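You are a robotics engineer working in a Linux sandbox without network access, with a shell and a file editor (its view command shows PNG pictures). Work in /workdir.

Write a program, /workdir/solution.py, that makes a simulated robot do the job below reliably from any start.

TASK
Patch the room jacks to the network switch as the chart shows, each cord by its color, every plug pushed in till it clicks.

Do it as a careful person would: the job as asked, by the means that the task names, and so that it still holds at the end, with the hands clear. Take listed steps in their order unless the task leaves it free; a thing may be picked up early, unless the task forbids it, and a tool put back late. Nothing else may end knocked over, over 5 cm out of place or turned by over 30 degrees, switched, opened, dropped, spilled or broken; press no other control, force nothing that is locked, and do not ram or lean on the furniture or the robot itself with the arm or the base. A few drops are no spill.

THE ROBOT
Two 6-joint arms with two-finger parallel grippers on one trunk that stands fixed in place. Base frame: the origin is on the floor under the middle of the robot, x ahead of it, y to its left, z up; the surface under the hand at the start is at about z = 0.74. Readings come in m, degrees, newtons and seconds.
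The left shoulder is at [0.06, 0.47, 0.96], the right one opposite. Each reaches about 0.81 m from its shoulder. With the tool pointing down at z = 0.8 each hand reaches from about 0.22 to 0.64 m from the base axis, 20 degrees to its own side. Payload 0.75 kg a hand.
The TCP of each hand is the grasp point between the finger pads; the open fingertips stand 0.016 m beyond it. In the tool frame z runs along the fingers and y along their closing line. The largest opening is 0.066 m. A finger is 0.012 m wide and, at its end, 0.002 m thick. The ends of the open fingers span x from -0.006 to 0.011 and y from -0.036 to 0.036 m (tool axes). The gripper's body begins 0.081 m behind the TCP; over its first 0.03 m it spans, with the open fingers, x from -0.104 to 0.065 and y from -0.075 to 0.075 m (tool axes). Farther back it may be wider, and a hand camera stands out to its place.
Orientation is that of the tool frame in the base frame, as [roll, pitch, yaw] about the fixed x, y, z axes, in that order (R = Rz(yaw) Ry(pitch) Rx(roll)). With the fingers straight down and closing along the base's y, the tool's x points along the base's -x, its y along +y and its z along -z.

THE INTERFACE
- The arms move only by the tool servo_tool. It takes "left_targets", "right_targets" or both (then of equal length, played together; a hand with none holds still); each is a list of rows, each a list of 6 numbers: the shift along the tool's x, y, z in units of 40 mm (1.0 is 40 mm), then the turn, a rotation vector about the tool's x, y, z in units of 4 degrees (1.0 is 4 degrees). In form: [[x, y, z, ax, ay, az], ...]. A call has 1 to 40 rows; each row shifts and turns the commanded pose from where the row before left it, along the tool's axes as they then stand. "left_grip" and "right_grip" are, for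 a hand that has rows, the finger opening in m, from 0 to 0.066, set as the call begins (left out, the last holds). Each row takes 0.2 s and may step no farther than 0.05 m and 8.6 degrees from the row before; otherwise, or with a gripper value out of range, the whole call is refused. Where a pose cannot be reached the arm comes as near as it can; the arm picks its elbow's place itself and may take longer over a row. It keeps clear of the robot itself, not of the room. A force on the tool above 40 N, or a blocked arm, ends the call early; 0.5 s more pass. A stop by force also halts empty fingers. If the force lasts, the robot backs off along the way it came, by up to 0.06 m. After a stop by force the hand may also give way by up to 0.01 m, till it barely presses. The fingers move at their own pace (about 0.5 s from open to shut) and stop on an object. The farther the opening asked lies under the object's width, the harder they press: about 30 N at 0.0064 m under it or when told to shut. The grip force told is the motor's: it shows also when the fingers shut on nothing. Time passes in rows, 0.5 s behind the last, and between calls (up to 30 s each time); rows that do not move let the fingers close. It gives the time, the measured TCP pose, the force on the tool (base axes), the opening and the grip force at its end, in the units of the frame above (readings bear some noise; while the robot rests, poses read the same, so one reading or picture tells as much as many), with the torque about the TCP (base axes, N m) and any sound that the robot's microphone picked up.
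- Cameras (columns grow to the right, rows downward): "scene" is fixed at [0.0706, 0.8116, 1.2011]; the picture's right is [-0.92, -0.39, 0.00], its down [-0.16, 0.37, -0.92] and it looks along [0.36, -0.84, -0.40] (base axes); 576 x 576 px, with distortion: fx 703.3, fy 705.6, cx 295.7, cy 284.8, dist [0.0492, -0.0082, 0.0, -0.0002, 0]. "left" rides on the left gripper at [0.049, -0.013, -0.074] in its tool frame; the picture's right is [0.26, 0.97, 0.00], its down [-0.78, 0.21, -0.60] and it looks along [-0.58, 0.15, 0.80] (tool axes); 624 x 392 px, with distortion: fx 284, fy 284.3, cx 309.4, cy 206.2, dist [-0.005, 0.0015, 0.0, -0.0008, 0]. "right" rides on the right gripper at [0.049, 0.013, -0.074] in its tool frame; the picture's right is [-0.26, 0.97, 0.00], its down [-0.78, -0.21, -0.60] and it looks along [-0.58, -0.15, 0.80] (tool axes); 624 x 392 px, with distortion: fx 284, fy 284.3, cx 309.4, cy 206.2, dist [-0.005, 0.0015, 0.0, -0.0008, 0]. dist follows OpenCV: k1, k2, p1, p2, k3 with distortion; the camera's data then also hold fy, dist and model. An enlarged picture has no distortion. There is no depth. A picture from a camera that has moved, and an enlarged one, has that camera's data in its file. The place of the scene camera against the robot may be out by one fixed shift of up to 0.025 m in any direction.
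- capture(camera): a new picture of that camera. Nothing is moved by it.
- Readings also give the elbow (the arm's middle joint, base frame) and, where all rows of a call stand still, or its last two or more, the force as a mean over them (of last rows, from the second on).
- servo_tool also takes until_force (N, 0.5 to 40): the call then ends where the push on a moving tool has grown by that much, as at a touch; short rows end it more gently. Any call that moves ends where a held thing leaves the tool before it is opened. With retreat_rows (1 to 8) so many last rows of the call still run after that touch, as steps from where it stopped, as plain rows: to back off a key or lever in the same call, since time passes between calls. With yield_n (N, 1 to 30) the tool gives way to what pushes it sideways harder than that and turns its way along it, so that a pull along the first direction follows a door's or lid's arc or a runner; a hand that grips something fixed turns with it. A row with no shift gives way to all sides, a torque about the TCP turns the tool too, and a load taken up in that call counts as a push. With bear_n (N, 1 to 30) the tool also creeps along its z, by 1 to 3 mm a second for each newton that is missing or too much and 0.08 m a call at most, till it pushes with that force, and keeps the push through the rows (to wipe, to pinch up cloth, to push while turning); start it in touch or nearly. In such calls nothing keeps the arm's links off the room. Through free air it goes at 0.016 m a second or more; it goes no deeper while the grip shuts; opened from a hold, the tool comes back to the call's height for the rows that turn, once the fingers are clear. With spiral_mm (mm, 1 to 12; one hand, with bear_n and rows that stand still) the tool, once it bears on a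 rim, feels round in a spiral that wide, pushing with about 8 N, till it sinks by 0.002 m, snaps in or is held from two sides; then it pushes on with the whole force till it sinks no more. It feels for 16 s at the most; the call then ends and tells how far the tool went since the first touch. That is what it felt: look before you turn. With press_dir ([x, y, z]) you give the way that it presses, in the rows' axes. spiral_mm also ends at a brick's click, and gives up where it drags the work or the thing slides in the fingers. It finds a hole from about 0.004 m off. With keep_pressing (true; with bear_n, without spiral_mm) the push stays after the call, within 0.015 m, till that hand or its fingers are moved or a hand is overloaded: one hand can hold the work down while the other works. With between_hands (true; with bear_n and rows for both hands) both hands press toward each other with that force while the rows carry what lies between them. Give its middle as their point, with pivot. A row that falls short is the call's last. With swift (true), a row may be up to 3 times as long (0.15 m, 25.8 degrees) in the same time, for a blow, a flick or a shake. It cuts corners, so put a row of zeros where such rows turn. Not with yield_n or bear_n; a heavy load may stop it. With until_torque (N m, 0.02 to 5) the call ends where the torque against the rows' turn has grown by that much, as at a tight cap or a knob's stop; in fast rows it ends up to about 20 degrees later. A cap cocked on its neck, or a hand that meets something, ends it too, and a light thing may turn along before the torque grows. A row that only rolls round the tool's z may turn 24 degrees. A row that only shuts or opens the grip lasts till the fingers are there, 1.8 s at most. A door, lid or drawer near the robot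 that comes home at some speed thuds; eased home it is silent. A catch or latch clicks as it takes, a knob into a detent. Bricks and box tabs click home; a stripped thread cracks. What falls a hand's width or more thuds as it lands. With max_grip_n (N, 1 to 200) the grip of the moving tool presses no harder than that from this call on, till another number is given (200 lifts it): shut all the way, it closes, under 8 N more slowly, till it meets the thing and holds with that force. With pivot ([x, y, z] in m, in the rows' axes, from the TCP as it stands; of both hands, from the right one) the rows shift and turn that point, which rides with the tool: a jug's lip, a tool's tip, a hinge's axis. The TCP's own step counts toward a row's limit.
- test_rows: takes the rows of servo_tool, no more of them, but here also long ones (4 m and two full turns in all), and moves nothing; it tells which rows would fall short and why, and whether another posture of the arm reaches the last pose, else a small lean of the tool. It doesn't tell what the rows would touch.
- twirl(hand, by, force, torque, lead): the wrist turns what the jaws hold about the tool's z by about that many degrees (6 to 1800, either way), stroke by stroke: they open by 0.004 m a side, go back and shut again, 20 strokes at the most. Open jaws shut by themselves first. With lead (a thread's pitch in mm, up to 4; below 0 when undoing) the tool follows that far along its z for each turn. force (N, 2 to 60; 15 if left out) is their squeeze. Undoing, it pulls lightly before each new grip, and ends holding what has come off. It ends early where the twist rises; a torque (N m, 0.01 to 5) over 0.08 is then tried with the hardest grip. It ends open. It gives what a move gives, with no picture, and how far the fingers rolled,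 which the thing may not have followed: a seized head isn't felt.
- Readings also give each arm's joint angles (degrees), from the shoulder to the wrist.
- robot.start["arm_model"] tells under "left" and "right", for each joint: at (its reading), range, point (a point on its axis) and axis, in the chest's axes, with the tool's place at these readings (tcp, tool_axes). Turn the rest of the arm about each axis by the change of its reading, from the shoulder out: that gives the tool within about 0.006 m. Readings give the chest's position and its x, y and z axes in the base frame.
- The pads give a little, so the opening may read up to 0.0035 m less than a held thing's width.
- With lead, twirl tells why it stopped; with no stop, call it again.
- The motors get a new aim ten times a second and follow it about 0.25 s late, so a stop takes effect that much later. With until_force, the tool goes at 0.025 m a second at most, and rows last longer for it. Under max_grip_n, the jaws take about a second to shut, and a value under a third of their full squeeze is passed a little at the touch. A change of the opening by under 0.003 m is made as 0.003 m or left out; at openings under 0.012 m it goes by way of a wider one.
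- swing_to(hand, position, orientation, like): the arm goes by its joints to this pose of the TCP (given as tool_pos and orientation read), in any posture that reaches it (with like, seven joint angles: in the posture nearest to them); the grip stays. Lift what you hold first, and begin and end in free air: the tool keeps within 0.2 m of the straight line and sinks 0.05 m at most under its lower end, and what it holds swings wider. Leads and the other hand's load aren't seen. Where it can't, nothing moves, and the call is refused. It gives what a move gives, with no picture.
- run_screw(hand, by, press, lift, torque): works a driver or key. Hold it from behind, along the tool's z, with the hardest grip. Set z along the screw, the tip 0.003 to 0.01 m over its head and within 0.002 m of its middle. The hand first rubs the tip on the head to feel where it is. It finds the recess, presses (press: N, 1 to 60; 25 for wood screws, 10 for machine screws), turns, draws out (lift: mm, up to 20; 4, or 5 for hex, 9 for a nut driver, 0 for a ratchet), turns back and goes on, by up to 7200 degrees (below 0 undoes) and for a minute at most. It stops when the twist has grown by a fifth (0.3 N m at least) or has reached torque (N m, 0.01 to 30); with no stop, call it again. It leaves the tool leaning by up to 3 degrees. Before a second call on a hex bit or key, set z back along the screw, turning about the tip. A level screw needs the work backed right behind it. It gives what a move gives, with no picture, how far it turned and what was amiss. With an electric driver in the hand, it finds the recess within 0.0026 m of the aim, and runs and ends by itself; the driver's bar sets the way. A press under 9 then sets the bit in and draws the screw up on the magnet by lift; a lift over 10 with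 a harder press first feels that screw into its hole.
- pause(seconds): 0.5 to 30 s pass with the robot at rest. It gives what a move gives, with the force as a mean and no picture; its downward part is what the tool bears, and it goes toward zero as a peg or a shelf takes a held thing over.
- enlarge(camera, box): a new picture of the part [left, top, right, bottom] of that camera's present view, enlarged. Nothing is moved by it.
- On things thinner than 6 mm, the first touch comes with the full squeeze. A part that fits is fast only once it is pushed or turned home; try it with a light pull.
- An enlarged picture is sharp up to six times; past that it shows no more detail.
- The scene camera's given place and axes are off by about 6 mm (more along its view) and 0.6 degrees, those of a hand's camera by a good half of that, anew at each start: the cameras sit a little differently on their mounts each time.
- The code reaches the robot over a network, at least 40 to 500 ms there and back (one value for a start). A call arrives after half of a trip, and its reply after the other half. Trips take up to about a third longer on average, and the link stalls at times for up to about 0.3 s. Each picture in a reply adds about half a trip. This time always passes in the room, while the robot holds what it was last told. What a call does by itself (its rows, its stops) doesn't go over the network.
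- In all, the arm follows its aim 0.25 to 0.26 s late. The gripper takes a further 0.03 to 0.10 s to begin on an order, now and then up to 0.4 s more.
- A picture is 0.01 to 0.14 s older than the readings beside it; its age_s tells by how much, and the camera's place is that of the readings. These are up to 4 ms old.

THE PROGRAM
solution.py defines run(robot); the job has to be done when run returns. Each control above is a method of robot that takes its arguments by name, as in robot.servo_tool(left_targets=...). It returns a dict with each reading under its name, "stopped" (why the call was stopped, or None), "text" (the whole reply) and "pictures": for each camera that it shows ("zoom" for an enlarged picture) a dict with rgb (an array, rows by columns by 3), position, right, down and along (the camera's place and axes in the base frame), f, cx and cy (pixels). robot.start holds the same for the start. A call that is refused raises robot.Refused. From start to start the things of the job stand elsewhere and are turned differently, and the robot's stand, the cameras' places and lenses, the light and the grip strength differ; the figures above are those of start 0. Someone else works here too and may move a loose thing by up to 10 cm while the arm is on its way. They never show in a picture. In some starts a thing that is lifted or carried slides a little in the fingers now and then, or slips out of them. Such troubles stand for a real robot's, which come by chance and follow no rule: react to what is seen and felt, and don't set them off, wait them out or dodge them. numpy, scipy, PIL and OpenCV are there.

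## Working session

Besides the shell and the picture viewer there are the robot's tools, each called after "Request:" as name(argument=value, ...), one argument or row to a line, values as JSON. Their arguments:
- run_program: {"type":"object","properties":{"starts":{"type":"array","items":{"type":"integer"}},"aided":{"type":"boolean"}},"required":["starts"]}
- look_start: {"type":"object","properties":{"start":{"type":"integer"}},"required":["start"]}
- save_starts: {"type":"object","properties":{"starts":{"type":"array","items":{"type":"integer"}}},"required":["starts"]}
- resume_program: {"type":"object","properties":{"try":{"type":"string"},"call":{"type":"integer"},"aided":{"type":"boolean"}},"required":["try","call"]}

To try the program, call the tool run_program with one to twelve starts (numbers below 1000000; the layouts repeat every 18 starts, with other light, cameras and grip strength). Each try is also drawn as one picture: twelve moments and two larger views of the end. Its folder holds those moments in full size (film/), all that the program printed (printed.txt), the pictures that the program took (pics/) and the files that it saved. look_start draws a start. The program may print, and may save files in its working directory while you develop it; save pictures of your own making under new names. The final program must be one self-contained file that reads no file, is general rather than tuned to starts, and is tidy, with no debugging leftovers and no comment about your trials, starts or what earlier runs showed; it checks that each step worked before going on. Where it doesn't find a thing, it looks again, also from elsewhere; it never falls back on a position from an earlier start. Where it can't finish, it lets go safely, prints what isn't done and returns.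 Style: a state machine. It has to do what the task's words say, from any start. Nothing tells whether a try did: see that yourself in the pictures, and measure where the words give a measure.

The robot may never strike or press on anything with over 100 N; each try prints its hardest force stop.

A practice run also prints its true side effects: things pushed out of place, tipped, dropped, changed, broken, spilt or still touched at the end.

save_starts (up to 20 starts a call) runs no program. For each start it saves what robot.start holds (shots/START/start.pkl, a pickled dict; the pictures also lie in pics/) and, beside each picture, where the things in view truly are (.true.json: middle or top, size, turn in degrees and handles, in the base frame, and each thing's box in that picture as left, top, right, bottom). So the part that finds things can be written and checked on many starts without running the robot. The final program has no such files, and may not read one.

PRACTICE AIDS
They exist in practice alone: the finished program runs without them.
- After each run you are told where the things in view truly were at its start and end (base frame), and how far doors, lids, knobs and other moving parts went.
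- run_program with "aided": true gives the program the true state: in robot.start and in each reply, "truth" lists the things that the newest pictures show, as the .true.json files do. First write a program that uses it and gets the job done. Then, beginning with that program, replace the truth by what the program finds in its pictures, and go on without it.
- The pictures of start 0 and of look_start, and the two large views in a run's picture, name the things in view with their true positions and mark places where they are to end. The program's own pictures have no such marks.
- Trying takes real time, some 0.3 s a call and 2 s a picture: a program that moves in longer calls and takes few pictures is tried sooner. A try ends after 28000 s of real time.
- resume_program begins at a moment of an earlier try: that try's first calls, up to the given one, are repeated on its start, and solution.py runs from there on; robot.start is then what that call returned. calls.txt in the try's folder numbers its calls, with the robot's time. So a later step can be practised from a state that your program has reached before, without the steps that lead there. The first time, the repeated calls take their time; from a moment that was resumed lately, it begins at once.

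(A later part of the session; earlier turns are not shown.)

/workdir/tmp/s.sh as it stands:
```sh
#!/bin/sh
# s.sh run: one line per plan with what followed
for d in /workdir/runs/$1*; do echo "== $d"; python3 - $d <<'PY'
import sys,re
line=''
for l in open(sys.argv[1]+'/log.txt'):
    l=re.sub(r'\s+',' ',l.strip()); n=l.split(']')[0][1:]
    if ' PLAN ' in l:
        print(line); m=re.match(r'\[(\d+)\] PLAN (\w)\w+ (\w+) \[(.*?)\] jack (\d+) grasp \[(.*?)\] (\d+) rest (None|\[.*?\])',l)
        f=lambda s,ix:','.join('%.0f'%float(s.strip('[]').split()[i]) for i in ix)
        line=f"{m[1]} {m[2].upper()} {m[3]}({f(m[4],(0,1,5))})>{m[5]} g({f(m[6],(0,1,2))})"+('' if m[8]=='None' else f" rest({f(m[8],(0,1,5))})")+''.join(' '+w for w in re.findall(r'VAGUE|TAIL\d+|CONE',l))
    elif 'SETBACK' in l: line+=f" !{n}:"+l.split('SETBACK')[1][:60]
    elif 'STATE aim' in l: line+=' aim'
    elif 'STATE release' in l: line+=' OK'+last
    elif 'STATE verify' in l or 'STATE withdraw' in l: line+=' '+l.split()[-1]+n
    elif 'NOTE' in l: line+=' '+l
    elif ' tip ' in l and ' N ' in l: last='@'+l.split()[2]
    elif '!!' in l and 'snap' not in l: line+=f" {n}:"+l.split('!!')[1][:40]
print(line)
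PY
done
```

Request:
run_program(
  starts=[47,50,51,52,53,54,55,56,57,58,60,61],
)

```text
start 47: the program ran to its end; ended at 911 s after 444 calls; force stops 1, the hardest at 40 N; side effects: none; picture: runs/031_start47/film.png
truly, at the start (base frame, m): blue patch cord middle [0.314, -0.035, 0.743]; blue plug middle [0.324, 0.089, 0.746], turned -16.0 degrees; blue plug middle [0.37, 0.076, 0.746], turned -16.0 degrees; red patch cord middle [0.44, 0.35, 0.743]; red plug middle [0.441, 0.228, 0.746], turned -174.0 degrees; red plug middle [0.488, 0.233, 0.746], turned -174.0 degrees; green patch cord middle [0.414, -0.062, 0.743]; green plug middle [0.422, 0.062, 0.746], turned -15.0 degrees; green plug middle [0.469, 0.05, 0.746], turned -15.0 degrees; yellow patch cord middle [0.429, 0.45, 0.743]; yellow plug middle [0.431, 0.326, 0.746], turned -168.0 degrees; yellow plug middle [0.478, 0.336, 0.746], turned -168.0 degrees; beige star tile middle [0.42, -0.235, 0.745], turned -89.0 degrees; black border strip middle [0.335, -0.265, 0.747], turned -90.0 degrees; black and red corner tile middle [0.51, -0.235, 0.745], turned -88.0 degrees; chrome sleeve middle [0.36, 0.58, 0.763], turned -90.0 degrees
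truly, at the end (base frame, m): blue patch cord middle [0.398, 0.234, 0.767]; blue plug middle [0.503, 0.35, 0.79], turned -90.0 degrees; blue plug middle [0.503, 0.12, 0.79], turned -91.0 degrees; red patch cord middle [0.421, 0.19, 0.768]; red plug middle [0.503, 0.319, 0.79], turned -88.0 degrees; red plug middle [0.503, 0.061, 0.79], turned -92.0 degrees; green patch cord middle [0.405, 0.173, 0.764]; green plug middle [0.503, 0.09, 0.79], turned -91.0 degrees; green plug middle [0.503, 0.26, 0.79], turned -88.0 degrees; yellow patch cord middle [0.41, 0.1, 0.769]; yellow plug middle [0.502, 0.199, 0.79], turned -88.0 degrees; yellow plug middle [0.502, 0.0, 0.79], turned -91.0 degrees; green tile spacer middle [0.345, -0.431, 0.753], turned -90.0 degrees; green tile spacer middle [0.345, -0.378, 0.753], turned -90.0 degrees; chrome sleeve middle [0.36, 0.58, 0.763], turned -90.0 degrees; plain red tile middle [0.42, -0.32, 0.745], turned -3.0 degrees
All plugs are in.

start 50: the program ran to its end; ended at 2424 s after 1071 calls; force stops 0; side effects: none; picture: runs/031_start50/film.png
truly, at the start (base frame, m): blue patch cord middle [0.22, -0.191, 0.743]; blue plug middle [0.204, -0.068, 0.746], turned -4.0 degrees; blue plug middle [0.252, -0.071, 0.746], turned -4.0 degrees; red patch cord middle [0.293, 0.212, 0.744]; red plug middle [0.3, 0.091, 0.747], turned -164.0 degrees; red plug middle [0.346, 0.097, 0.746], turned -164.0 degrees; green patch cord middle [0.331, -0.16, 0.743]; green plug middle [0.341, -0.035, 0.746], turned -16.0 degrees; green plug middle [0.387, -0.048, 0.746], turned -16.0 degrees; yellow patch cord middle [0.26, 0.149, 0.743]; yellow plug middle [0.208, 0.037, 0.746], turned 170.0 degrees; yellow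 plug middle [0.255, 0.024, 0.746], turned 167.0 degrees; patch chart middle [0.688, 0.096, 0.873], turned -100.0 degrees; chrome sleeve middle [0.26, 0.43, 0.763], turned -90.0 degrees; red scrap tray middle [0.39, 0.46, 0.754], turned -90.0 degrees; worn brown cartridge middle [0.278, 0.51, 0.783], turned -90.0 degrees
truly, at the end (base frame, m): blue patch cord middle [0.298, 0.077, 0.767]; blue plug middle [0.403, 0.2, 0.79], turned -90.0 degrees; blue plug middle [0.402, -0.03, 0.79], turned -90.0 degrees; red patch cord middle [0.323, 0.039, 0.776]; red plug middle [0.403, 0.169, 0.79], turned -88.0 degrees; red plug middle [0.403, -0.09, 0.79], turned -91.0 degrees; green patch cord middle [0.303, 0.023, 0.764]; green plug middle [0.403, -0.059, 0.79], turned -92.0 degrees; green plug middle [0.402, 0.109, 0.79], turned -87.0 degrees; yellow patch cord middle [0.293, -0.049, 0.767]; yellow plug middle [0.403, -0.15, 0.79], turned -91.0 degrees; yellow plug middle [0.403, 0.05, 0.79], turned -89.0 degrees; worn brown cartridge middle [0.278, 0.51, 0.783], turned -90.0 degrees; chrome sleeve middle [0.26, 0.43, 0.763], turned -90.0 degrees; plain red tile middle [0.32, -0.47, 0.745], turned -3.0 degrees; green tile spacer middle [0.245, -0.528, 0.753], turned -90.0 degrees
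All plugs are in.

start 51: the program crashed; ended at 804 s after 389 calls; force stops 0; side effects: none; picture: runs/031_start51/film.png
truly, at the start (base frame, m): blue patch cord middle [0.251, -0.197, 0.743]; blue plug middle [0.277, -0.076, 0.746], turned -23.0 degrees; blue plug middle [0.321, -0.095, 0.746], turned -23.0 degrees; red patch cord middle [0.388, 0.163, 0.743]; red plug middle [0.379, 0.039, 0.746], turned -173.0 degrees; red plug middle [0.427, 0.045, 0.746], turned -173.0 degrees; green patch cord middle [0.408, -0.21, 0.743]; green plug middle [0.378, -0.089, 0.746], turned 3.0 degrees; green plug middle [0.426, -0.087, 0.746], turned 3.0 degrees; yellow patch cord middle [0.259, 0.141, 0.743]; yellow plug middle [0.282, 0.019, 0.746], turned -159.0 degrees; yellow plug middle [0.327, 0.036, 0.746], turned -159.0 degrees; beige star tile middle [0.37, -0.385, 0.745], turned -89.0 degrees; black and red corner tile middle [0.46, -0.385, 0.745], turned -88.0 degrees; black border strip middle [0.285, -0.415, 0.747], turned -90.0 degrees; chrome sleeve middle [0.31, 0.43, 0.763], turned -90.0 degrees
truly, at the end (base frame, m): blue patch cord middle [0.313, -0.07, 0.756]; blue plug middle [0.262, 0.064, 0.746], turned 7.0 degrees; blue plug middle [0.453, -0.03, 0.79], turned -89.0 degrees; red patch cord middle [0.305, 0.147, 0.756]; red plug middle [0.32, -0.005, 0.746], turned -165.0 degrees; red plug middle [0.453, 0.17, 0.79], turned -89.0 degrees; green patch cord middle [0.352, 0.025, 0.767]; green plug middle [0.453, -0.059, 0.79], turned -92.0 degrees; green plug middle [0.453, 0.11, 0.79], turned -89.0 degrees; yellow patch cord middle [0.307, 0.06, 0.759]; yellow plug middle [0.3, -0.086, 0.747], turned -171.0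 degrees; yellow plug middle [0.453, 0.05, 0.79], turned -91.0 degrees; black border strip middle [0.285, -0.415, 0.747], turned -90.0 degrees; green tile spacer middle [0.295, -0.528, 0.753], turned -90.0 degrees; plain red tile middle [0.37, -0.47, 0.745], turned -3.0 degrees; beige star tile middle [0.37, -0.385, 0.745], turned -89.0 degrees
Traceback (most recent call last):
  File "solution.py", line 55, in logged_run
    try: Job(robot).run()
         ~~~~~~~~~~~~~~^^
  File "solution.py", line 1732, in run
    state = state()
  File "solution.py", line 2088, in choose
    self.plan = self.table.next_plan(self.chart)
                ~~~~~~~~~~~~~~~~~~~~^^^^^^^^^^^^
  File "solution.py", line 1694, in next_plan
    relay = self.relay(plug, jack, self.holds(plug))
                                   ~~~~~~~~~~^^^^^^
  File "solution.py", line 1612, in holds
    for grasp in MOVING_GRASPS + self.tail_pinches(plug):
                                 ~~~~~~~~~~~~~~~~~^^^^^^
  File "solution.py", line 1602, in tail_pinches
    for pose, along in self.top.tail(plug.colour, plug.pose, self.seated(plug.colour)):
                       ~~~~~~~~~~~~~^^^^^^^^^^^^^^^^^^^^^^^^^^^^^^^^^^^^^^^^^^^^^^^^^^
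  File "solution.py", line 906, in tail
    way = self.follow(colour, self.starts_at(plug), 0.22, taken)[:25]
          ~~~~~~~~~~~^^^^^^^^^^^^^^^^^^^^^^^^^^^^^^^^^^^^^^^^^^^
  File "solution.py", line 885, in follow
    if lost.min() > 10:
       ~~~~~~~~^^
ValueError: zero-size array to reduction operation minimum which has no identity

start 52: the program crashed; ended at 2384 s after 1281 calls; force stops 0; side effects: none; picture: runs/031_start52/film.png
truly, at the start (base frame, m): blue patch cord middle [0.253, -0.286, 0.743]; blue plug middle [0.266, -0.163, 0.746], turned -17.0 degrees; blue plug middle [0.312, -0.177, 0.746], turned -17.0 degrees; red patch cord middle [0.393, 0.199, 0.743]; red plug middle [0.387, 0.074, 0.746], turned -172.0 degrees; red plug middle [0.434, 0.081, 0.746], turned -172.0 degrees; green patch cord middle [0.392, -0.165, 0.743]; green plug middle [0.328, -0.057, 0.746], turned 20.0 degrees; green plug middle [0.373, -0.041, 0.746], turned 20.0 degrees; yellow patch cord middle [0.281, 0.196, 0.743]; yellow plug middle [0.254, 0.075, 0.746], turned 178.0 degrees; yellow plug middle [0.302, 0.073, 0.746], turned 178.0 degrees; chrome sleeve middle [0.31, 0.38, 0.763], turned -90.0 degrees; red scrap tray middle [0.44, 0.41, 0.754], turned -90.0 degrees; worn brown cartridge middle [0.328, 0.46, 0.783], turned -90.0 degrees; beige star tile middle [0.37, -0.435, 0.745], turned -89.0 degrees
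truly, at the end (base frame, m): blue patch cord middle [0.346, 0.037, 0.771]; blue plug middle [0.453, 0.15, 0.79], turned -89.0 degrees; blue plug middle [0.453, -0.079, 0.79], turned -92.0 degrees; red patch cord middle [0.373, -0.01, 0.767]; red plug middle [0.452, 0.119, 0.79], turned -87.0 degrees; red plug middle [0.453, -0.139, 0.79], turned -92.0 degrees; green patch cord middle [0.346, -0.044, 0.762]; green plug middle [0.453, 0.059, 0.79], turned -89.0 degrees; green plug middle [0.453, -0.11, 0.79], turned -91.0 degrees; yellow patch cord middle [0.27, -0.018, 0.721]; yellow plug middle [0.196, -0.03, 0.548], turned 177.0 degrees; yellow plug middle [0.453, 0.0, 0.79], turned -88.0 degrees; worn brown cartridge middle [0.328, 0.46, 0.783], turned -90.0 degrees; chrome sleeve middle [0.31, 0.38, 0.763], turned -90.0 degrees; red scrap tray middle [0.44, 0.41, 0.754], turned -90.0 degrees; valve leaflet middle [0.659, 0.61, 0.873], turned -90.0 degrees
Traceback (most recent call last):
  File "solution.py", line 55, in logged_run
    try: Job(robot).run()
         ~~~~~~~~~~~~~~^^
  File "solution.py", line 1732, in run
    state = state()
  File "solution.py", line 2088, in choose
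    self.plan = self.table.next_plan(self.chart)
                ~~~~~~~~~~~~~~~~~~~~^^^^^^^^^^^^
  File "solution.py", line 1694, in next_plan
    relay = self.relay(plug, jack, self.holds(plug))
                                   ~~~~~~~~~~^^^^^^
  File "solution.py", line 1612, in holds
    for grasp in MOVING_GRASPS + self.tail_pinches(plug):
                                 ~~~~~~~~~~~~~~~~~^^^^^^
  File "solution.py", line 1602, in tail_pinches
    for pose, along in self.top.tail(plug.colour, plug.pose, self.seated(plug.colour)):
                       ~~~~~~~~~~~~~^^^^^^^^^^^^^^^^^^^^^^^^^^^^^^^^^^^^^^^^^^^^^^^^^^
  File "solution.py", line 906, in tail
    way = self.follow(colour, self.starts_at(plug), 0.22, taken)[:25]
          ~~~~~~~~~~~^^^^^^^^^^^^^^^^^^^^^^^^^^^^^^^^^^^^^^^^^^^
  File "solution.py", line 885, in follow
    if lost.min() > 10:
       ~~~~~~~~^^
ValueError: zero-size array to reduction operation minimum which has no identity

start 53: the program ran to its end; ended at 1198 s after 533 calls; force stops 0; side effects: none; picture: runs/031_start53/film.png
truly, at the start (base frame, m): blue patch cord middle [0.331, -0.036, 0.743]; blue plug middle [0.322, 0.089, 0.746], turned -7.0 degrees; blue plug middle [0.37, 0.083, 0.746], turned -7.0 degrees; red patch cord middle [0.433, 0.37, 0.744]; red plug middle [0.434, 0.248, 0.746], turned -167.0 degrees; red plug middle [0.482, 0.253, 0.746], turned -168.0 degrees; green patch cord middle [0.453, -0.104, 0.743]; green plug middle [0.411, 0.014, 0.746], turned 8.0 degrees; green plug middle [0.459, 0.021, 0.746], turned 8.0 degrees; yellow patch cord middle [0.37, 0.419, 0.744]; yellow plug middle [0.324, 0.296, 0.746], turned 167.0 degrees; yellow plug middle [0.37, 0.303, 0.746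], turned 162.0 degrees; beige star tile middle [0.42, -0.235, 0.745], turned -89.0 degrees; black border strip middle [0.335, -0.265, 0.747], turned -90.0 degrees; black and red corner tile middle [0.51, -0.235, 0.745], turned -88.0 degrees; plain red tile middle [0.42, -0.32, 0.745], turned -3.0 degrees
truly, at the end (base frame, m): blue patch cord middle [0.395, 0.225, 0.784]; blue plug middle [0.503, 0.35, 0.79], turned -89.0 degrees; blue plug middle [0.502, 0.12, 0.79], turned -90.0 degrees; red patch cord middle [0.404, 0.199, 0.766]; red plug middle [0.503, 0.061, 0.79], turned -92.0 degrees; red plug middle [0.503, 0.319, 0.79], turned -88.0 degrees; green patch cord middle [0.404, 0.168, 0.765]; green plug middle [0.503, 0.09, 0.79], turned -91.0 degrees; green plug middle [0.503, 0.26, 0.79], turned -89.0 degrees; yellow patch cord middle [0.412, 0.123, 0.782]; yellow plug middle [0.503, 0.2, 0.79], turned -89.0 degrees; yellow plug middle [0.502, 0.0, 0.79], turned -91.0 degrees; green tile spacer middle [0.345, -0.431, 0.753], turned -90.0 degrees; green tile spacer middle [0.345, -0.378, 0.753], turned -90.0 degrees; chrome sleeve middle [0.36, 0.58, 0.763], turned -90.0 degrees; plain red tile middle [0.42, -0.32, 0.745], turned -3.0 degrees
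All plugs are in.

start 54: the program ran to its end; ended at 2213 s after 1300 calls; force stops 1, the hardest at 44 N; side effects: none; picture: runs/031_start54/film.png
truly, at the start (base frame, m): blue patch cord middle [0.338, -0.068, 0.743]; blue plug middle [0.263, 0.029, 0.746], turned 21.0 degrees; blue plug middle [0.306, 0.053, 0.746], turned 24.0 degrees; red patch cord middle [0.307, 0.31, 0.744]; red plug middle [0.361, 0.202, 0.746], turned -141.0 degrees; red plug middle [0.399, 0.222, 0.746], turned -143.0 degrees; green patch cord middle [0.352, -0.078, 0.746]; green plug middle [0.389, 0.04, 0.747], turned -29.0 degrees; green plug middle [0.431, 0.019, 0.747], turned -29.0 degrees; yellow patch cord middle [0.256, 0.265, 0.743]; yellow plug middle [0.247, 0.138, 0.746], turned -176.0 degrees; yellow plug middle [0.293, 0.148, 0.746], turned -170.0 degrees; beige star tile middle [0.37, -0.285, 0.745], turned -89.0 degrees; black and red corner tile middle [0.46, -0.285, 0.745], turned -88.0 degrees; black border strip middle [0.285, -0.315, 0.747], turned -90.0 degrees; chrome sleeve middle [0.31, 0.53, 0.763], turned -90.0 degrees
truly, at the end (base frame, m): blue patch cord middle [0.409, 0.14, 0.764]; blue plug middle [0.368, 0.305, 0.752], turned -172.0 degrees; blue plug middle [0.453, 0.07, 0.79], turned -91.0 degrees; red patch cord middle [0.354, 0.138, 0.767]; red plug middle [0.453, 0.01, 0.79], turned -91.0 degrees; red plug middle [0.453, 0.269, 0.79], turned -88.0 degrees; green patch cord middle [0.35, 0.119, 0.756]; green plug middle [0.453, 0.21, 0.79], turned -89.0 degrees; green plug middle [0.453, 0.041, 0.79], turned -92.0 degrees; yellow patch cord middle [0.342, 0.049, 0.766]; yellow plug middle [0.453, -0.05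, 0.79], turned -91.0 degrees; yellow plug middle [0.452, 0.149, 0.79], turned -87.0 degrees; green tile spacer middle [0.295, -0.428, 0.753], turned -90.0 degrees; green tile spacer middle [0.295, -0.481, 0.753], turned -90.0 degrees; plain red tile middle [0.37, -0.37, 0.745], turned -3.0 degrees; black border strip middle [0.285, -0.315, 0.747], turned -90.0 degrees
cut off by the development budget

start 55: the program ran to its end; ended at 765 s after 402 calls; force stops 2, the hardest at 40 N; side effects: none; picture: runs/031_start55/film.png
truly, at the start (base frame, m): blue patch cord middle [0.354, -0.004, 0.743]; blue plug middle [0.329, 0.118, 0.746], turned 0.0 degrees; blue plug middle [0.377, 0.118, 0.746], turned 0.0 degrees; red patch cord middle [0.491, 0.364, 0.743]; red plug middle [0.434, 0.26, 0.746], turned 152.0 degrees; red plug middle [0.476, 0.238, 0.746], turned 152.0 degrees; green patch cord middle [0.452, -0.035, 0.743]; green plug middle [0.443, 0.089, 0.746], turned -7.0 degrees; green plug middle [0.491, 0.083, 0.746], turned -7.0 degrees; yellow patch cord middle [0.319, 0.311, 0.743]; yellow plug middle [0.299, 0.188, 0.746], turned -178.0 degrees; yellow plug middle [0.347, 0.19, 0.746], turned -178.0 degrees; beige star tile middle [0.42, -0.235, 0.745], turned -89.0 degrees; black border strip middle [0.335, -0.265, 0.747], turned -90.0 degrees; black and red corner tile middle [0.51, -0.235, 0.745], turned -88.0 degrees; plain red tile middle [0.42, -0.32, 0.745], turned -3.0 degrees
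truly, at the end (base frame, m): blue patch cord middle [0.397, 0.234, 0.77]; blue plug middle [0.503, 0.35, 0.79], turned -89.0 degrees; blue plug middle [0.503, 0.12, 0.79], turned -91.0 degrees; red patch cord middle [0.423, 0.19, 0.772]; red plug middle [0.503, 0.319, 0.79], turned -89.0 degrees; red plug middle [0.503, 0.061, 0.79], turned -92.0 degrees; green patch cord middle [0.403, 0.174, 0.766]; green plug middle [0.503, 0.09, 0.79], turned -91.0 degrees; green plug middle [0.503, 0.26, 0.79], turned -89.0 degrees; yellow patch cord middle [0.396, 0.118, 0.768]; yellow plug middle [0.503, 0.0, 0.791], turned -91.0 degrees; yellow plug middle [0.503, 0.2, 0.79], turned -91.0 degrees; green tile spacer middle [0.345, -0.431, 0.753], turned -90.0 degrees; green tile spacer middle [0.345, -0.378, 0.753], turned -90.0 degrees; chrome sleeve middle [0.36, 0.58, 0.763], turned -90.0 degrees; plain red tile middle [0.42, -0.32, 0.745], turned -3.0 degrees
All plugs are in.

start 56: the program ran to its end; ended at 1289 s after 739 calls; force stops 0; side effects: none; picture: runs/031_start56/film.png
truly, at the start (base frame, m): blue patch cord middle [0.3, -0.211, 0.743]; blue plug middle [0.259, -0.093, 0.746], turned 8.0 degrees; blue plug middle [0.307, -0.087, 0.746], turned 8.0 degrees; red patch cord middle [0.408, 0.169, 0.743]; red plug middle [0.397, 0.045, 0.746], turned -174.0 degrees; red plug middle [0.444, 0.05, 0.746], turned -174.0 degrees; green patch cord middle [0.426, -0.221, 0.743]; green plug middle [0.363, -0.113, 0.746], turned 19.0 degrees; green plug middle [0.408, -0.097, 0.746], turned 19.0 degrees; yellow patch cord middle [0.282, 0.215, 0.743]; yellow plug middle [0.254, 0.093, 0.746], turned 178.0 degrees; yellow plug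 middle [0.302, 0.091, 0.746], turned 178.0 degrees; beige star tile middle [0.37, -0.385, 0.745], turned -89.0 degrees; black and red corner tile middle [0.46, -0.385, 0.745], turned -88.0 degrees; black border strip middle [0.285, -0.415, 0.747], turned -90.0 degrees; chrome sleeve middle [0.31, 0.43, 0.763], turned -90.0 degrees
truly, at the end (base frame, m): blue patch cord middle [0.35, 0.078, 0.766]; blue plug middle [0.453, 0.2, 0.79], turned -90.0 degrees; blue plug middle [0.453, -0.03, 0.79], turned -90.0 degrees; red patch cord middle [0.384, 0.042, 0.775]; red plug middle [0.453, 0.169, 0.79], turned -88.0 degrees; red plug middle [0.453, -0.09, 0.79], turned -90.0 degrees; green patch cord middle [0.352, 0.064, 0.764]; green plug middle [0.453, 0.11, 0.79], turned -92.0 degrees; green plug middle [0.453, -0.059, 0.79], turned -92.0 degrees; yellow patch cord middle [0.343, -0.048, 0.764]; yellow plug middle [0.453, -0.15, 0.79], turned -91.0 degrees; yellow plug middle [0.453, 0.049, 0.79], turned -88.0 degrees; chrome sleeve middle [0.31, 0.43, 0.763], turned -90.0 degrees; worn brown cartridge middle [0.328, 0.51, 0.783], turned -90.0 degrees; black border strip middle [0.285, -0.415, 0.747], turned -90.0 degrees; green tile spacer middle [0.295, -0.528, 0.753], turned -90.0 degrees
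All plugs are in.

start 57: the program ran to its end; ended at 2942 s after 1300 calls; force stops 9, the hardest at 56 N; side effects: none; picture: runs/031_start57/film.png
truly, at the start (base frame, m): blue patch cord middle [0.396, -0.031, 0.744]; blue plug middle [0.306, 0.057, 0.746], turned 34.0 degrees; blue plug middle [0.34, 0.077, 0.747], turned 40.0 degrees; red patch cord middle [0.368, 0.303, 0.743]; red plug middle [0.423, 0.198, 0.747], turned -139.0 degrees; red plug middle [0.459, 0.214, 0.746], turned -144.0 degrees; green patch cord middle [0.419, -0.02, 0.745]; green plug middle [0.394, 0.102, 0.746], turned -2.0 degrees; green plug middle [0.442, 0.103, 0.746], turned 2.0 degrees; yellow patch cord middle [0.391, 0.291, 0.745]; yellow plug middle [0.311, 0.199, 0.747], turned 153.0 degrees; yellow plug middle [0.349, 0.172, 0.746], turned 153.0 degrees; beige star tile middle [0.42, -0.285, 0.745], turned -89.0 degrees; black border strip middle [0.335, -0.315, 0.747], turned -90.0 degrees; black and red corner tile middle [0.51, -0.285, 0.745], turned -88.0 degrees; plain red tile middle [0.42, -0.37, 0.745], turned -3.0 degrees
truly, at the end (base frame, m): blue patch cord middle [0.358, 0.107, 0.76]; blue plug middle [0.232, 0.128, 0.736], turned 178.0 degrees; blue plug middle [0.376, 0.234, 0.747], turned 165.0 degrees; red patch cord middle [0.406, 0.147, 0.767]; red plug middle [0.502, 0.011, 0.79], turned -93.0 degrees; red plug middle [0.503, 0.269, 0.79], turned -88.0 degrees; green patch cord middle [0.39, 0.127, 0.763]; green plug middle [0.503, 0.209, 0.79], turned -88.0 degrees; green plug middle [0.501, 0.041, 0.79], turned -93.0 degrees; yellow patch cord middle [0.391, 0.045, 0.778]; yellow plug middle [0.503, -0.049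, 0.79], turned -92.0 degrees; yellow plug middle [0.503, 0.149, 0.79], turned -88.0 degrees; chrome sleeve middle [0.36, 0.53, 0.763], turned -90.0 degrees; worn brown cartridge middle [0.378, 0.61, 0.783], turned -90.0 degrees; beige star tile middle [0.42, -0.285, 0.745], turned -89.0 degrees; black border strip middle [0.335, -0.315, 0.747], turned -90.0 degrees
cut off by the development budget

start 58: the program ran to its end; ended at 1294 s after 582 calls; force stops 0; side effects: none; picture: runs/031_start58/film.png
truly, at the start (base frame, m): blue patch cord middle [0.373, -0.132, 0.743]; blue plug middle [0.303, -0.028, 0.746], turned 23.0 degrees; blue plug middle [0.344, -0.013, 0.746], turned 23.0 degrees; red patch cord middle [0.413, 0.244, 0.744]; red plug middle [0.436, 0.122, 0.746], turned -156.0 degrees; red plug middle [0.493, 0.144, 0.748], turned -155.0 degrees; green patch cord middle [0.414, -0.159, 0.744]; green plug middle [0.414, -0.035, 0.747], turned -8.0 degrees; green plug middle [0.435, -0.039, 0.746], turned 2.0 degrees; yellow patch cord middle [0.487, 0.155, 0.743]; yellow plug middle [0.446, 0.037, 0.746], turned 174.0 degrees; yellow plug middle [0.494, 0.031, 0.746], turned 173.0 degrees; chrome sleeve middle [0.36, 0.43, 0.763], turned -90.0 degrees; beige star tile middle [0.42, -0.385, 0.745], turned -89.0 degrees; black border strip middle [0.335, -0.415, 0.747], turned -90.0 degrees; black and red corner tile middle [0.51, -0.385, 0.745], turned -88.0 degrees
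truly, at the end (base frame, m): blue patch cord middle [0.398, 0.079, 0.766]; blue plug middle [0.503, 0.2, 0.79], turned -89.0 degrees; blue plug middle [0.503, -0.03, 0.79], turned -91.0 degrees; red patch cord middle [0.418, 0.038, 0.769]; red plug middle [0.503, 0.169, 0.79], turned -88.0 degrees; red plug middle [0.503, -0.089, 0.79], turned -92.0 degrees; green patch cord middle [0.391, 0.021, 0.763]; green plug middle [0.503, 0.11, 0.79], turned -90.0 degrees; green plug middle [0.503, -0.059, 0.79], turned -92.0 degrees; yellow patch cord middle [0.427, -0.033, 0.773]; yellow plug middle [0.503, 0.05, 0.79], turned -89.0 degrees; yellow plug middle [0.503, -0.15, 0.79], turned -90.0 degrees; chrome sleeve middle [0.36, 0.43, 0.763], turned -90.0 degrees; worn brown cartridge middle [0.378, 0.51, 0.783], turned -90.0 degrees; black border strip middle [0.335, -0.415, 0.747], turned -90.0 degrees; green tile spacer middle [0.345, -0.528, 0.753], turned -90.0 degrees
All plugs are in.

start 60: the program ran to its end; ended at 2248 s after 1300 calls; force stops 1, the hardest at 55 N; side effects: none; picture: runs/031_start60/film.png
truly, at the start (base frame, m): blue patch cord middle [0.281, -0.104, 0.744]; blue plug middle [0.212, 0.004, 0.746], turned 25.0 degrees; blue plug middle [0.244, 0.007, 0.747], turned 31.0 degrees; red patch cord middle [0.378, 0.315, 0.743]; red plug middle [0.308, 0.212, 0.746], turned 157.0 degrees; red plug middle [0.352, 0.193, 0.746], turned 157.0 degrees; green patch cord middle [0.313, -0.041, 0.743]; green plug middle [0.317, 0.087, 0.746], turned -13.0 degrees; green plug middle [0.362, 0.069, 0.746], turned -7.0 degrees; yellow patch cord middle [0.216, 0.265, 0.743]; yellow plug middle [0.204, 0.141, 0.746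], turned -175.0 degrees; yellow plug middle [0.251, 0.146, 0.746], turned -175.0 degrees; beige star tile middle [0.32, -0.285, 0.745], turned -89.0 degrees; black and red corner tile middle [0.41, -0.285, 0.745], turned -88.0 degrees; patch chart middle [0.685, 0.125, 0.873], turned -84.0 degrees; plain red tile middle [0.5, -0.285, 0.745], turned -2.0 degrees
truly, at the end (base frame, m): blue patch cord middle [0.165, -0.075, 0.653]; blue plug middle [0.297, -0.062, 0.748], turned 14.0 degrees; red patch cord middle [0.324, 0.134, 0.773]; red plug middle [0.403, 0.269, 0.79], turned -88.0 degrees; red plug middle [0.403, 0.01, 0.79], turned -91.0 degrees; green patch cord middle [0.292, 0.14, 0.769]; green plug middle [0.403, 0.21, 0.79], turned -89.0 degrees; green plug middle [0.403, 0.04, 0.79], turned -92.0 degrees; yellow patch cord middle [0.293, 0.054, 0.763]; yellow plug middle [0.403, -0.049, 0.79], turned -92.0 degrees; yellow plug middle [0.403, 0.15, 0.79], turned -89.0 degrees; chrome sleeve middle [0.26, 0.53, 0.763], turned -90.0 degrees; red scrap tray middle [0.39, 0.56, 0.754], turned -90.0 degrees; beige star tile middle [0.32, -0.285, 0.745], turned -89.0 degrees; black border strip middle [0.235, -0.315, 0.747], turned -90.0 degrees; black and red corner tile middle [0.41, -0.285, 0.745], turned -88.0 degrees
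cut off by the development budget

start 61: the program ran to its end; ended at 2383 s after 1300 calls; force stops 2, the hardest at 52 N; side effects: none; picture: runs/031_start61/film.png
truly, at the start (base frame, m): blue patch cord middle [0.263, 0.008, 0.744]; blue plug middle [0.222, 0.129, 0.746], turned 8.0 degrees; blue plug middle [0.27, 0.129, 0.746], turned 8.0 degrees; red patch cord middle [0.404, 0.394, 0.743]; red plug middle [0.338, 0.293, 0.746], turned 150.0 degrees; red plug middle [0.38, 0.269, 0.746], turned 150.0 degrees; green patch cord middle [0.291, -0.118, 0.743]; green plug middle [0.325, 0.002, 0.747], turned -29.0 degrees; green plug middle [0.359, -0.016, 0.746], turned -24.0 degrees; yellow patch cord middle [0.309, 0.269, 0.743]; yellow plug middle [0.332, 0.161, 0.746], turned -179.0 degrees; yellow plug middle [0.38, 0.162, 0.746], turned -179.0 degrees; beige star tile middle [0.32, -0.235, 0.745], turned -89.0 degrees; black and red corner tile middle [0.41, -0.235, 0.745], turned -88.0 degrees; black border strip middle [0.235, -0.265, 0.747], turned -90.0 degrees; chrome sleeve middle [0.26, 0.58, 0.763], turned -90.0 degrees
truly, at the end (base frame, m): blue patch cord middle [0.304, 0.216, 0.767]; blue plug middle [0.403, 0.349, 0.79], turned -88.0 degrees; blue plug middle [0.403, 0.12, 0.79], turned -89.0 degrees; red patch cord middle [0.217, 0.317, 0.721]; red plug middle [0.403, 0.32, 0.79], turned -91.0 degrees; green patch cord middle [0.305, 0.183, 0.767]; green plug middle [0.403, 0.091, 0.79], turned -92.0 degrees; green plug middle [0.403, 0.259, 0.79], turned -89.0 degrees; yellow patch cord middle [0.322, 0.125, 0.78]; yellow plug middle [0.402, 0.199, 0.79], turned -87.0 degrees; yellow plug middle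 [0.403, 0.0, 0.79], turned -90.0 degrees; tile layout board middle [0.415, -0.51, 0.75], turned -90.0 degrees; plain red tile middle [0.32, -0.32, 0.745], turned -3.0 degrees; black and red corner tile middle [0.41, -0.32, 0.745], turned -87.0 degrees; black border strip middle [0.235, -0.265, 0.747], turned -90.0 degrees; beige star tile middle [0.32, -0.235, 0.745], turned -89.0 degrees
cut off by the development budget
```

```bash
cd /workdir; cat > tmp/k.sh <<'E'
#!/bin/sh
# k.sh RUN START : compact plan lines
/workdir/tmp/s.sh $1_start$2 | sed "s/the plug is not where it was/GONE/; s/the fingers don't hold the plug/MISS/; s/another cord is caught in the fingers/CAUGHT/; s/the hand has no room at the jack/NOROOM/; s/the plug sits badly in the fingers/BADHOLD/; s/the fingers came down on something/ONTOP/; s/no plug that can be taken was seen/NONE/; s/\['stopped in row [^!]*/FSTOP /; s/the [a-z]* arm's move was cut short/CUT/; s/\[.[a-z]* hand out of reach[^!]*/REACH /; s/\['heard: thud'\]/THUD/; s/yellow/y/; s/green/g/; s/blue/b/; s/red/r/; s/-0,/0,/g; s/,-0)/,0)/g; s/ aim//; s/ rest/ /" | tr '\n' '|' ; echo
E
chmod +x tmp/k.sh; for s in 47 50 51 52; do tmp/k.sh 031 $s; done
```

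```text
== /workdir/runs/031_start47||52 R g(-45,-112,76)>7 g(-13,-34,0) (-145,-40,76)|86 L g(-76,-101,18)>7 g(0,-25,0) OK@16|123 L r(-27,46,-84)>1 g(24,0,0) (-115,80,-84) CONE|150 L r(-82,73,-84)>1 g(0,-18,0) OK@12|186 L r(-102,45,-91)>8 g(0,-38,0) OK@12|219 L g(-110,20,87)>3 g(0,-25,0) OK@16|254 L y(-83,138,-79)>5 g(0,-32,0) OK@12|289 L y(-21,151,17)>10 g(0,0,3) (-115,80,42) TAIL72|315 L y(-61,113,36)>10 g(0,-38,0) !328: take MISS|338 L y(-74,137,42)>10 g(0,-38,0) OK@16|374 L b(-141,-86,73)>6 g(0,-25,0) OK@12|409 L b(-237,7,107)>0 g(16,-18,0) OK@12 verify436 withdraw443|
== /workdir/runs/031_start50||49 L r(-67,60,-74)>1 g(0,-18,0) !64: carry NOROOM|90 L r(-99,16,-44)>1 g(0,-24,0) (-115,80,-94) TAIL41|94 R g(-27,-63,74)>7 g(-22,-18,0) !107: take MISS|132 L g(-23,-55,75)>7 g(-32,0,0) (-85,-20,50) CONE|159 R g(-60,-41,41)>7 g(0,-25,0) OK@12|196 L g(-69,10,65)>3 g(0,-18,0) OK@12|232 R b(-163,-84,86)>6 g(8,-25,0) OK@12|282 L y(-163,-13,-103)>5 g(0,-25,0) OK@16|338 L r(-105,38,-83)>1 g(0,0,0) (-145,100,-83) CONE|388 L r(-139,109,-78)>1 g(0,0,0) (-115,140,-78) VAGUE TAIL73|437 L r(-97,135,-74)>1 g(-8,-25,0) OK@16|493 L r(-39,65,-56)>8 g(16,0,0) (-115,-80,-56) TAIL49|537 R r(-145,-77,-100)>8 g(0,-18,0)|539 L r(-146,-79,-98)>8 g(0,0,0) (-145,-120,-74) CONE|583 L r(-9,135,-34)>8 g(25,0,0) (-130,-120,-34) CONE|586 L r(-17,146,1)>8 g(25,0,0) (-85,0,1) CONE|588 R y(-210,-74,-97)>10 g(-15,0,0) (-130,-160,-97) CONE|629 R y(-100,-155,-71)>10 g(0,-25,0) !640: take ONTOP|666 R y(-95,-152,-68)>10 g(0,-38,0) OK@12|713 L r(-149,-86,-107)>8 g(0,-18,0) (-115,-100,-82)|715 R r(-149,-85,-105)>8 g(0,-9,15) (-115,-100,-80) TAIL48|753 R r(-120,-89,-92)>8 g(0,0,0) (-115,-120,-42) CONE|790 L r(-114,-86,-87)>8 g(26,-34,0) (-115,-120,-62)|827 R r(-130,-95,-92)>8 g(0,-25,0) !839: take MISS|860 L r(-130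,-95,-92)>8 g(16,1,3) (-100,-100,-92) TAIL49|898 L r(-101,-88,-85)>8 g(0,-15,12) (-115,-120,-60) TAIL43 !910: take ONTOP|929 R r(-101,-88,-85)>8 g(0,0,180) (-115,-120,-60) CONE|966 R r(-128,-107,-93)>8 g(8,-25,0) OK@12|1012 R b(-239,-31,123)>0 g(16,-25,0) (-145,80,98) VAGUE TAIL48|1038 L b(-140,100,78)>0 g(0,-25,0) OK@12 verify1065 withdraw1070|
== /workdir/runs/031_start51||51 L r(-40,7,-83)>1 g(16,-18,0) OK@12|87 R g(-43,-100,94)>7 g(-16,-18,0) !102: carry NOROOM|116 R g(-81,-100,78)>7 g(0,-25,0) OK@12|151 L r(-87,44,-46)>8 g(0,-18,0) (-130,-80,-71)|180 R r(-134,-77,-72)>8 g(0,-18,0) !195: carry NOROOM|209 L g(-100,6,86)>3 g(-16,-18,0) OK@16|248 L y(-135,1,-68)>5 g(0,-25,0) OK@12|284 L r(-7,136,-24)>8 g(-25,0,0) (-100,-80,-74) CONE|286 R b(-140,-109,67)>6 g(8,-25,0) OK@12|327 R y(-179,-18,-68)>10 g(0,-18,0)|330 L y(-179,-18,-68)>10 g(0,-18,0) (-145,-120,-68) !342: take ONTOP|359 L y(-189,-46,-87)>10 g(0,-18,0) (-160,-120,-87)|
== /workdir/runs/031_start52||45 L r(-32,93,-82)>1 g(22,-18,0) !58: take MISS|68 L r(-31,93,-82)>1 g(24,0,0) (-115,120,-82) CONE|94 L r(-78,99,-82)>1 g(0,-25,0) OK@12|131 L r(-110,40,-96)>8 g(0,-32,0) (-145,-100,-96)|159 R r(-144,-92,-93)>8 g(0,-25,0) OK@16|194 R g(-96,-6,110)>7 g(-8,-25,0) OK@16|230 R g(-141,-25,124)>3 g(0,-18,0) (-130,120,99)|256 L g(-120,118,91)>3 g(0,-25,0) OK@16|291 R b(-151,-139,73)>6 g(0,-38,0) OK@12|330 L y(-163,87,-92)>5 g(0,-38,0)|333 L y(-163,89,-92)>5 g(0,-13,0) (-130,100,-92) TAIL53|360 L y(-132,100,-92)>5 g(0,-32,0) 378: THUD OK@16|411 R b(-256,-33,121)>0 g(13,-18,0) (-175,100,96)|452 L b(-161,104,82)>0 g(0,-25,0) OK@16 !500: choose NONE|518 R y(-274,58,-175)>10 g(0,0,-1) (-205,-80,-175) VAGUE TAIL48 !531: take MISS|553 L y(-273,54,-165)>10 g(-9,-23,-23) (-190,-100,-90) VAGUE TAIL48 !566: lift MISS !595: choose NONE|621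 R y(-273,62,-179)>10 g(0,0,180) (-205,-80,-179) VAGUE TAIL48 633: REACH !634: take MISS|663 L y(-274,62,-179)>10 g(16,0,180) (-205,-80,-179) VAGUE TAIL48 !702: choose NONE|724 R y(-266,-3,-164)>10 g(0,0,177) (-175,-120,-89) VAGUE TAIL48 !737: take MISS !761: choose NONE !781: choose no plug that can be taken was seen|803 L y(-268,0,-169)>10 g(0,-25,0) (-160,-120,-94) VAGUE TAIL48 !816: lift MISS !842: choose NONE|867 L y(-266,11,-171)>10 g(6,-24,15) (-160,-120,-96) VAGUE TAIL48 !879: take MISS !906: choose NONE !931: choose no plug that can be taken was seen !955: choose no plug that can be taken was seen|979 R y(-266,10,-170)>10 g(0,-20,180) (-130,-140,-95) VAGUE TAIL48 !992: take MISS !1014: choose NONE !1035: choose no plug that can be taken was seen|1057 R y(-266,11,-170)>10 g(-16,0,180) (-130,-140,-95) VAGUE TAIL48 !1070: take MISS !1093: choose NONE !1113: choose no plug that can be taken was seen !1119: choose no plug that can be taken was seen !1125: choose no plug that can be taken was seen !1131: choose no plug that can be taken was seen !1137: choose no plug that can be taken was seen !1143: choose no plug that can be taken was seen !1149: choose no plug that can be taken was seen !1155: choose no plug that can be taken was seen !1161: choose no plug that can be taken was seen !1167: choose no plug that can be taken was seen !1173: choose no plug that can be taken was seen !1179: choose no plug that can be taken was seen !1185: choose no plug that can be taken was seen !1191: choose no plug that can be taken was seen !1197: choose no plug that can be taken was seen !1203: choose no plug that can be taken was seen !1209: choose no plug that can be taken was seen !1215: choose no plug that can be taken was seen !1221: choose no plug that can be taken was seen !1227: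 choose no plug that can be taken was seen !1233: choose no plug that can be taken was seen !1239: choose no plug that can be taken was seen !1245: choose no plug that can be taken was seen !1251: choose no plug that can be taken was seen !1257: choose no plug that can be taken was seen !1263: choose no plug that can be taken was seen !1269: choose no plug that can be taken was seen !1275: choose no plug that can be taken was seen|
```

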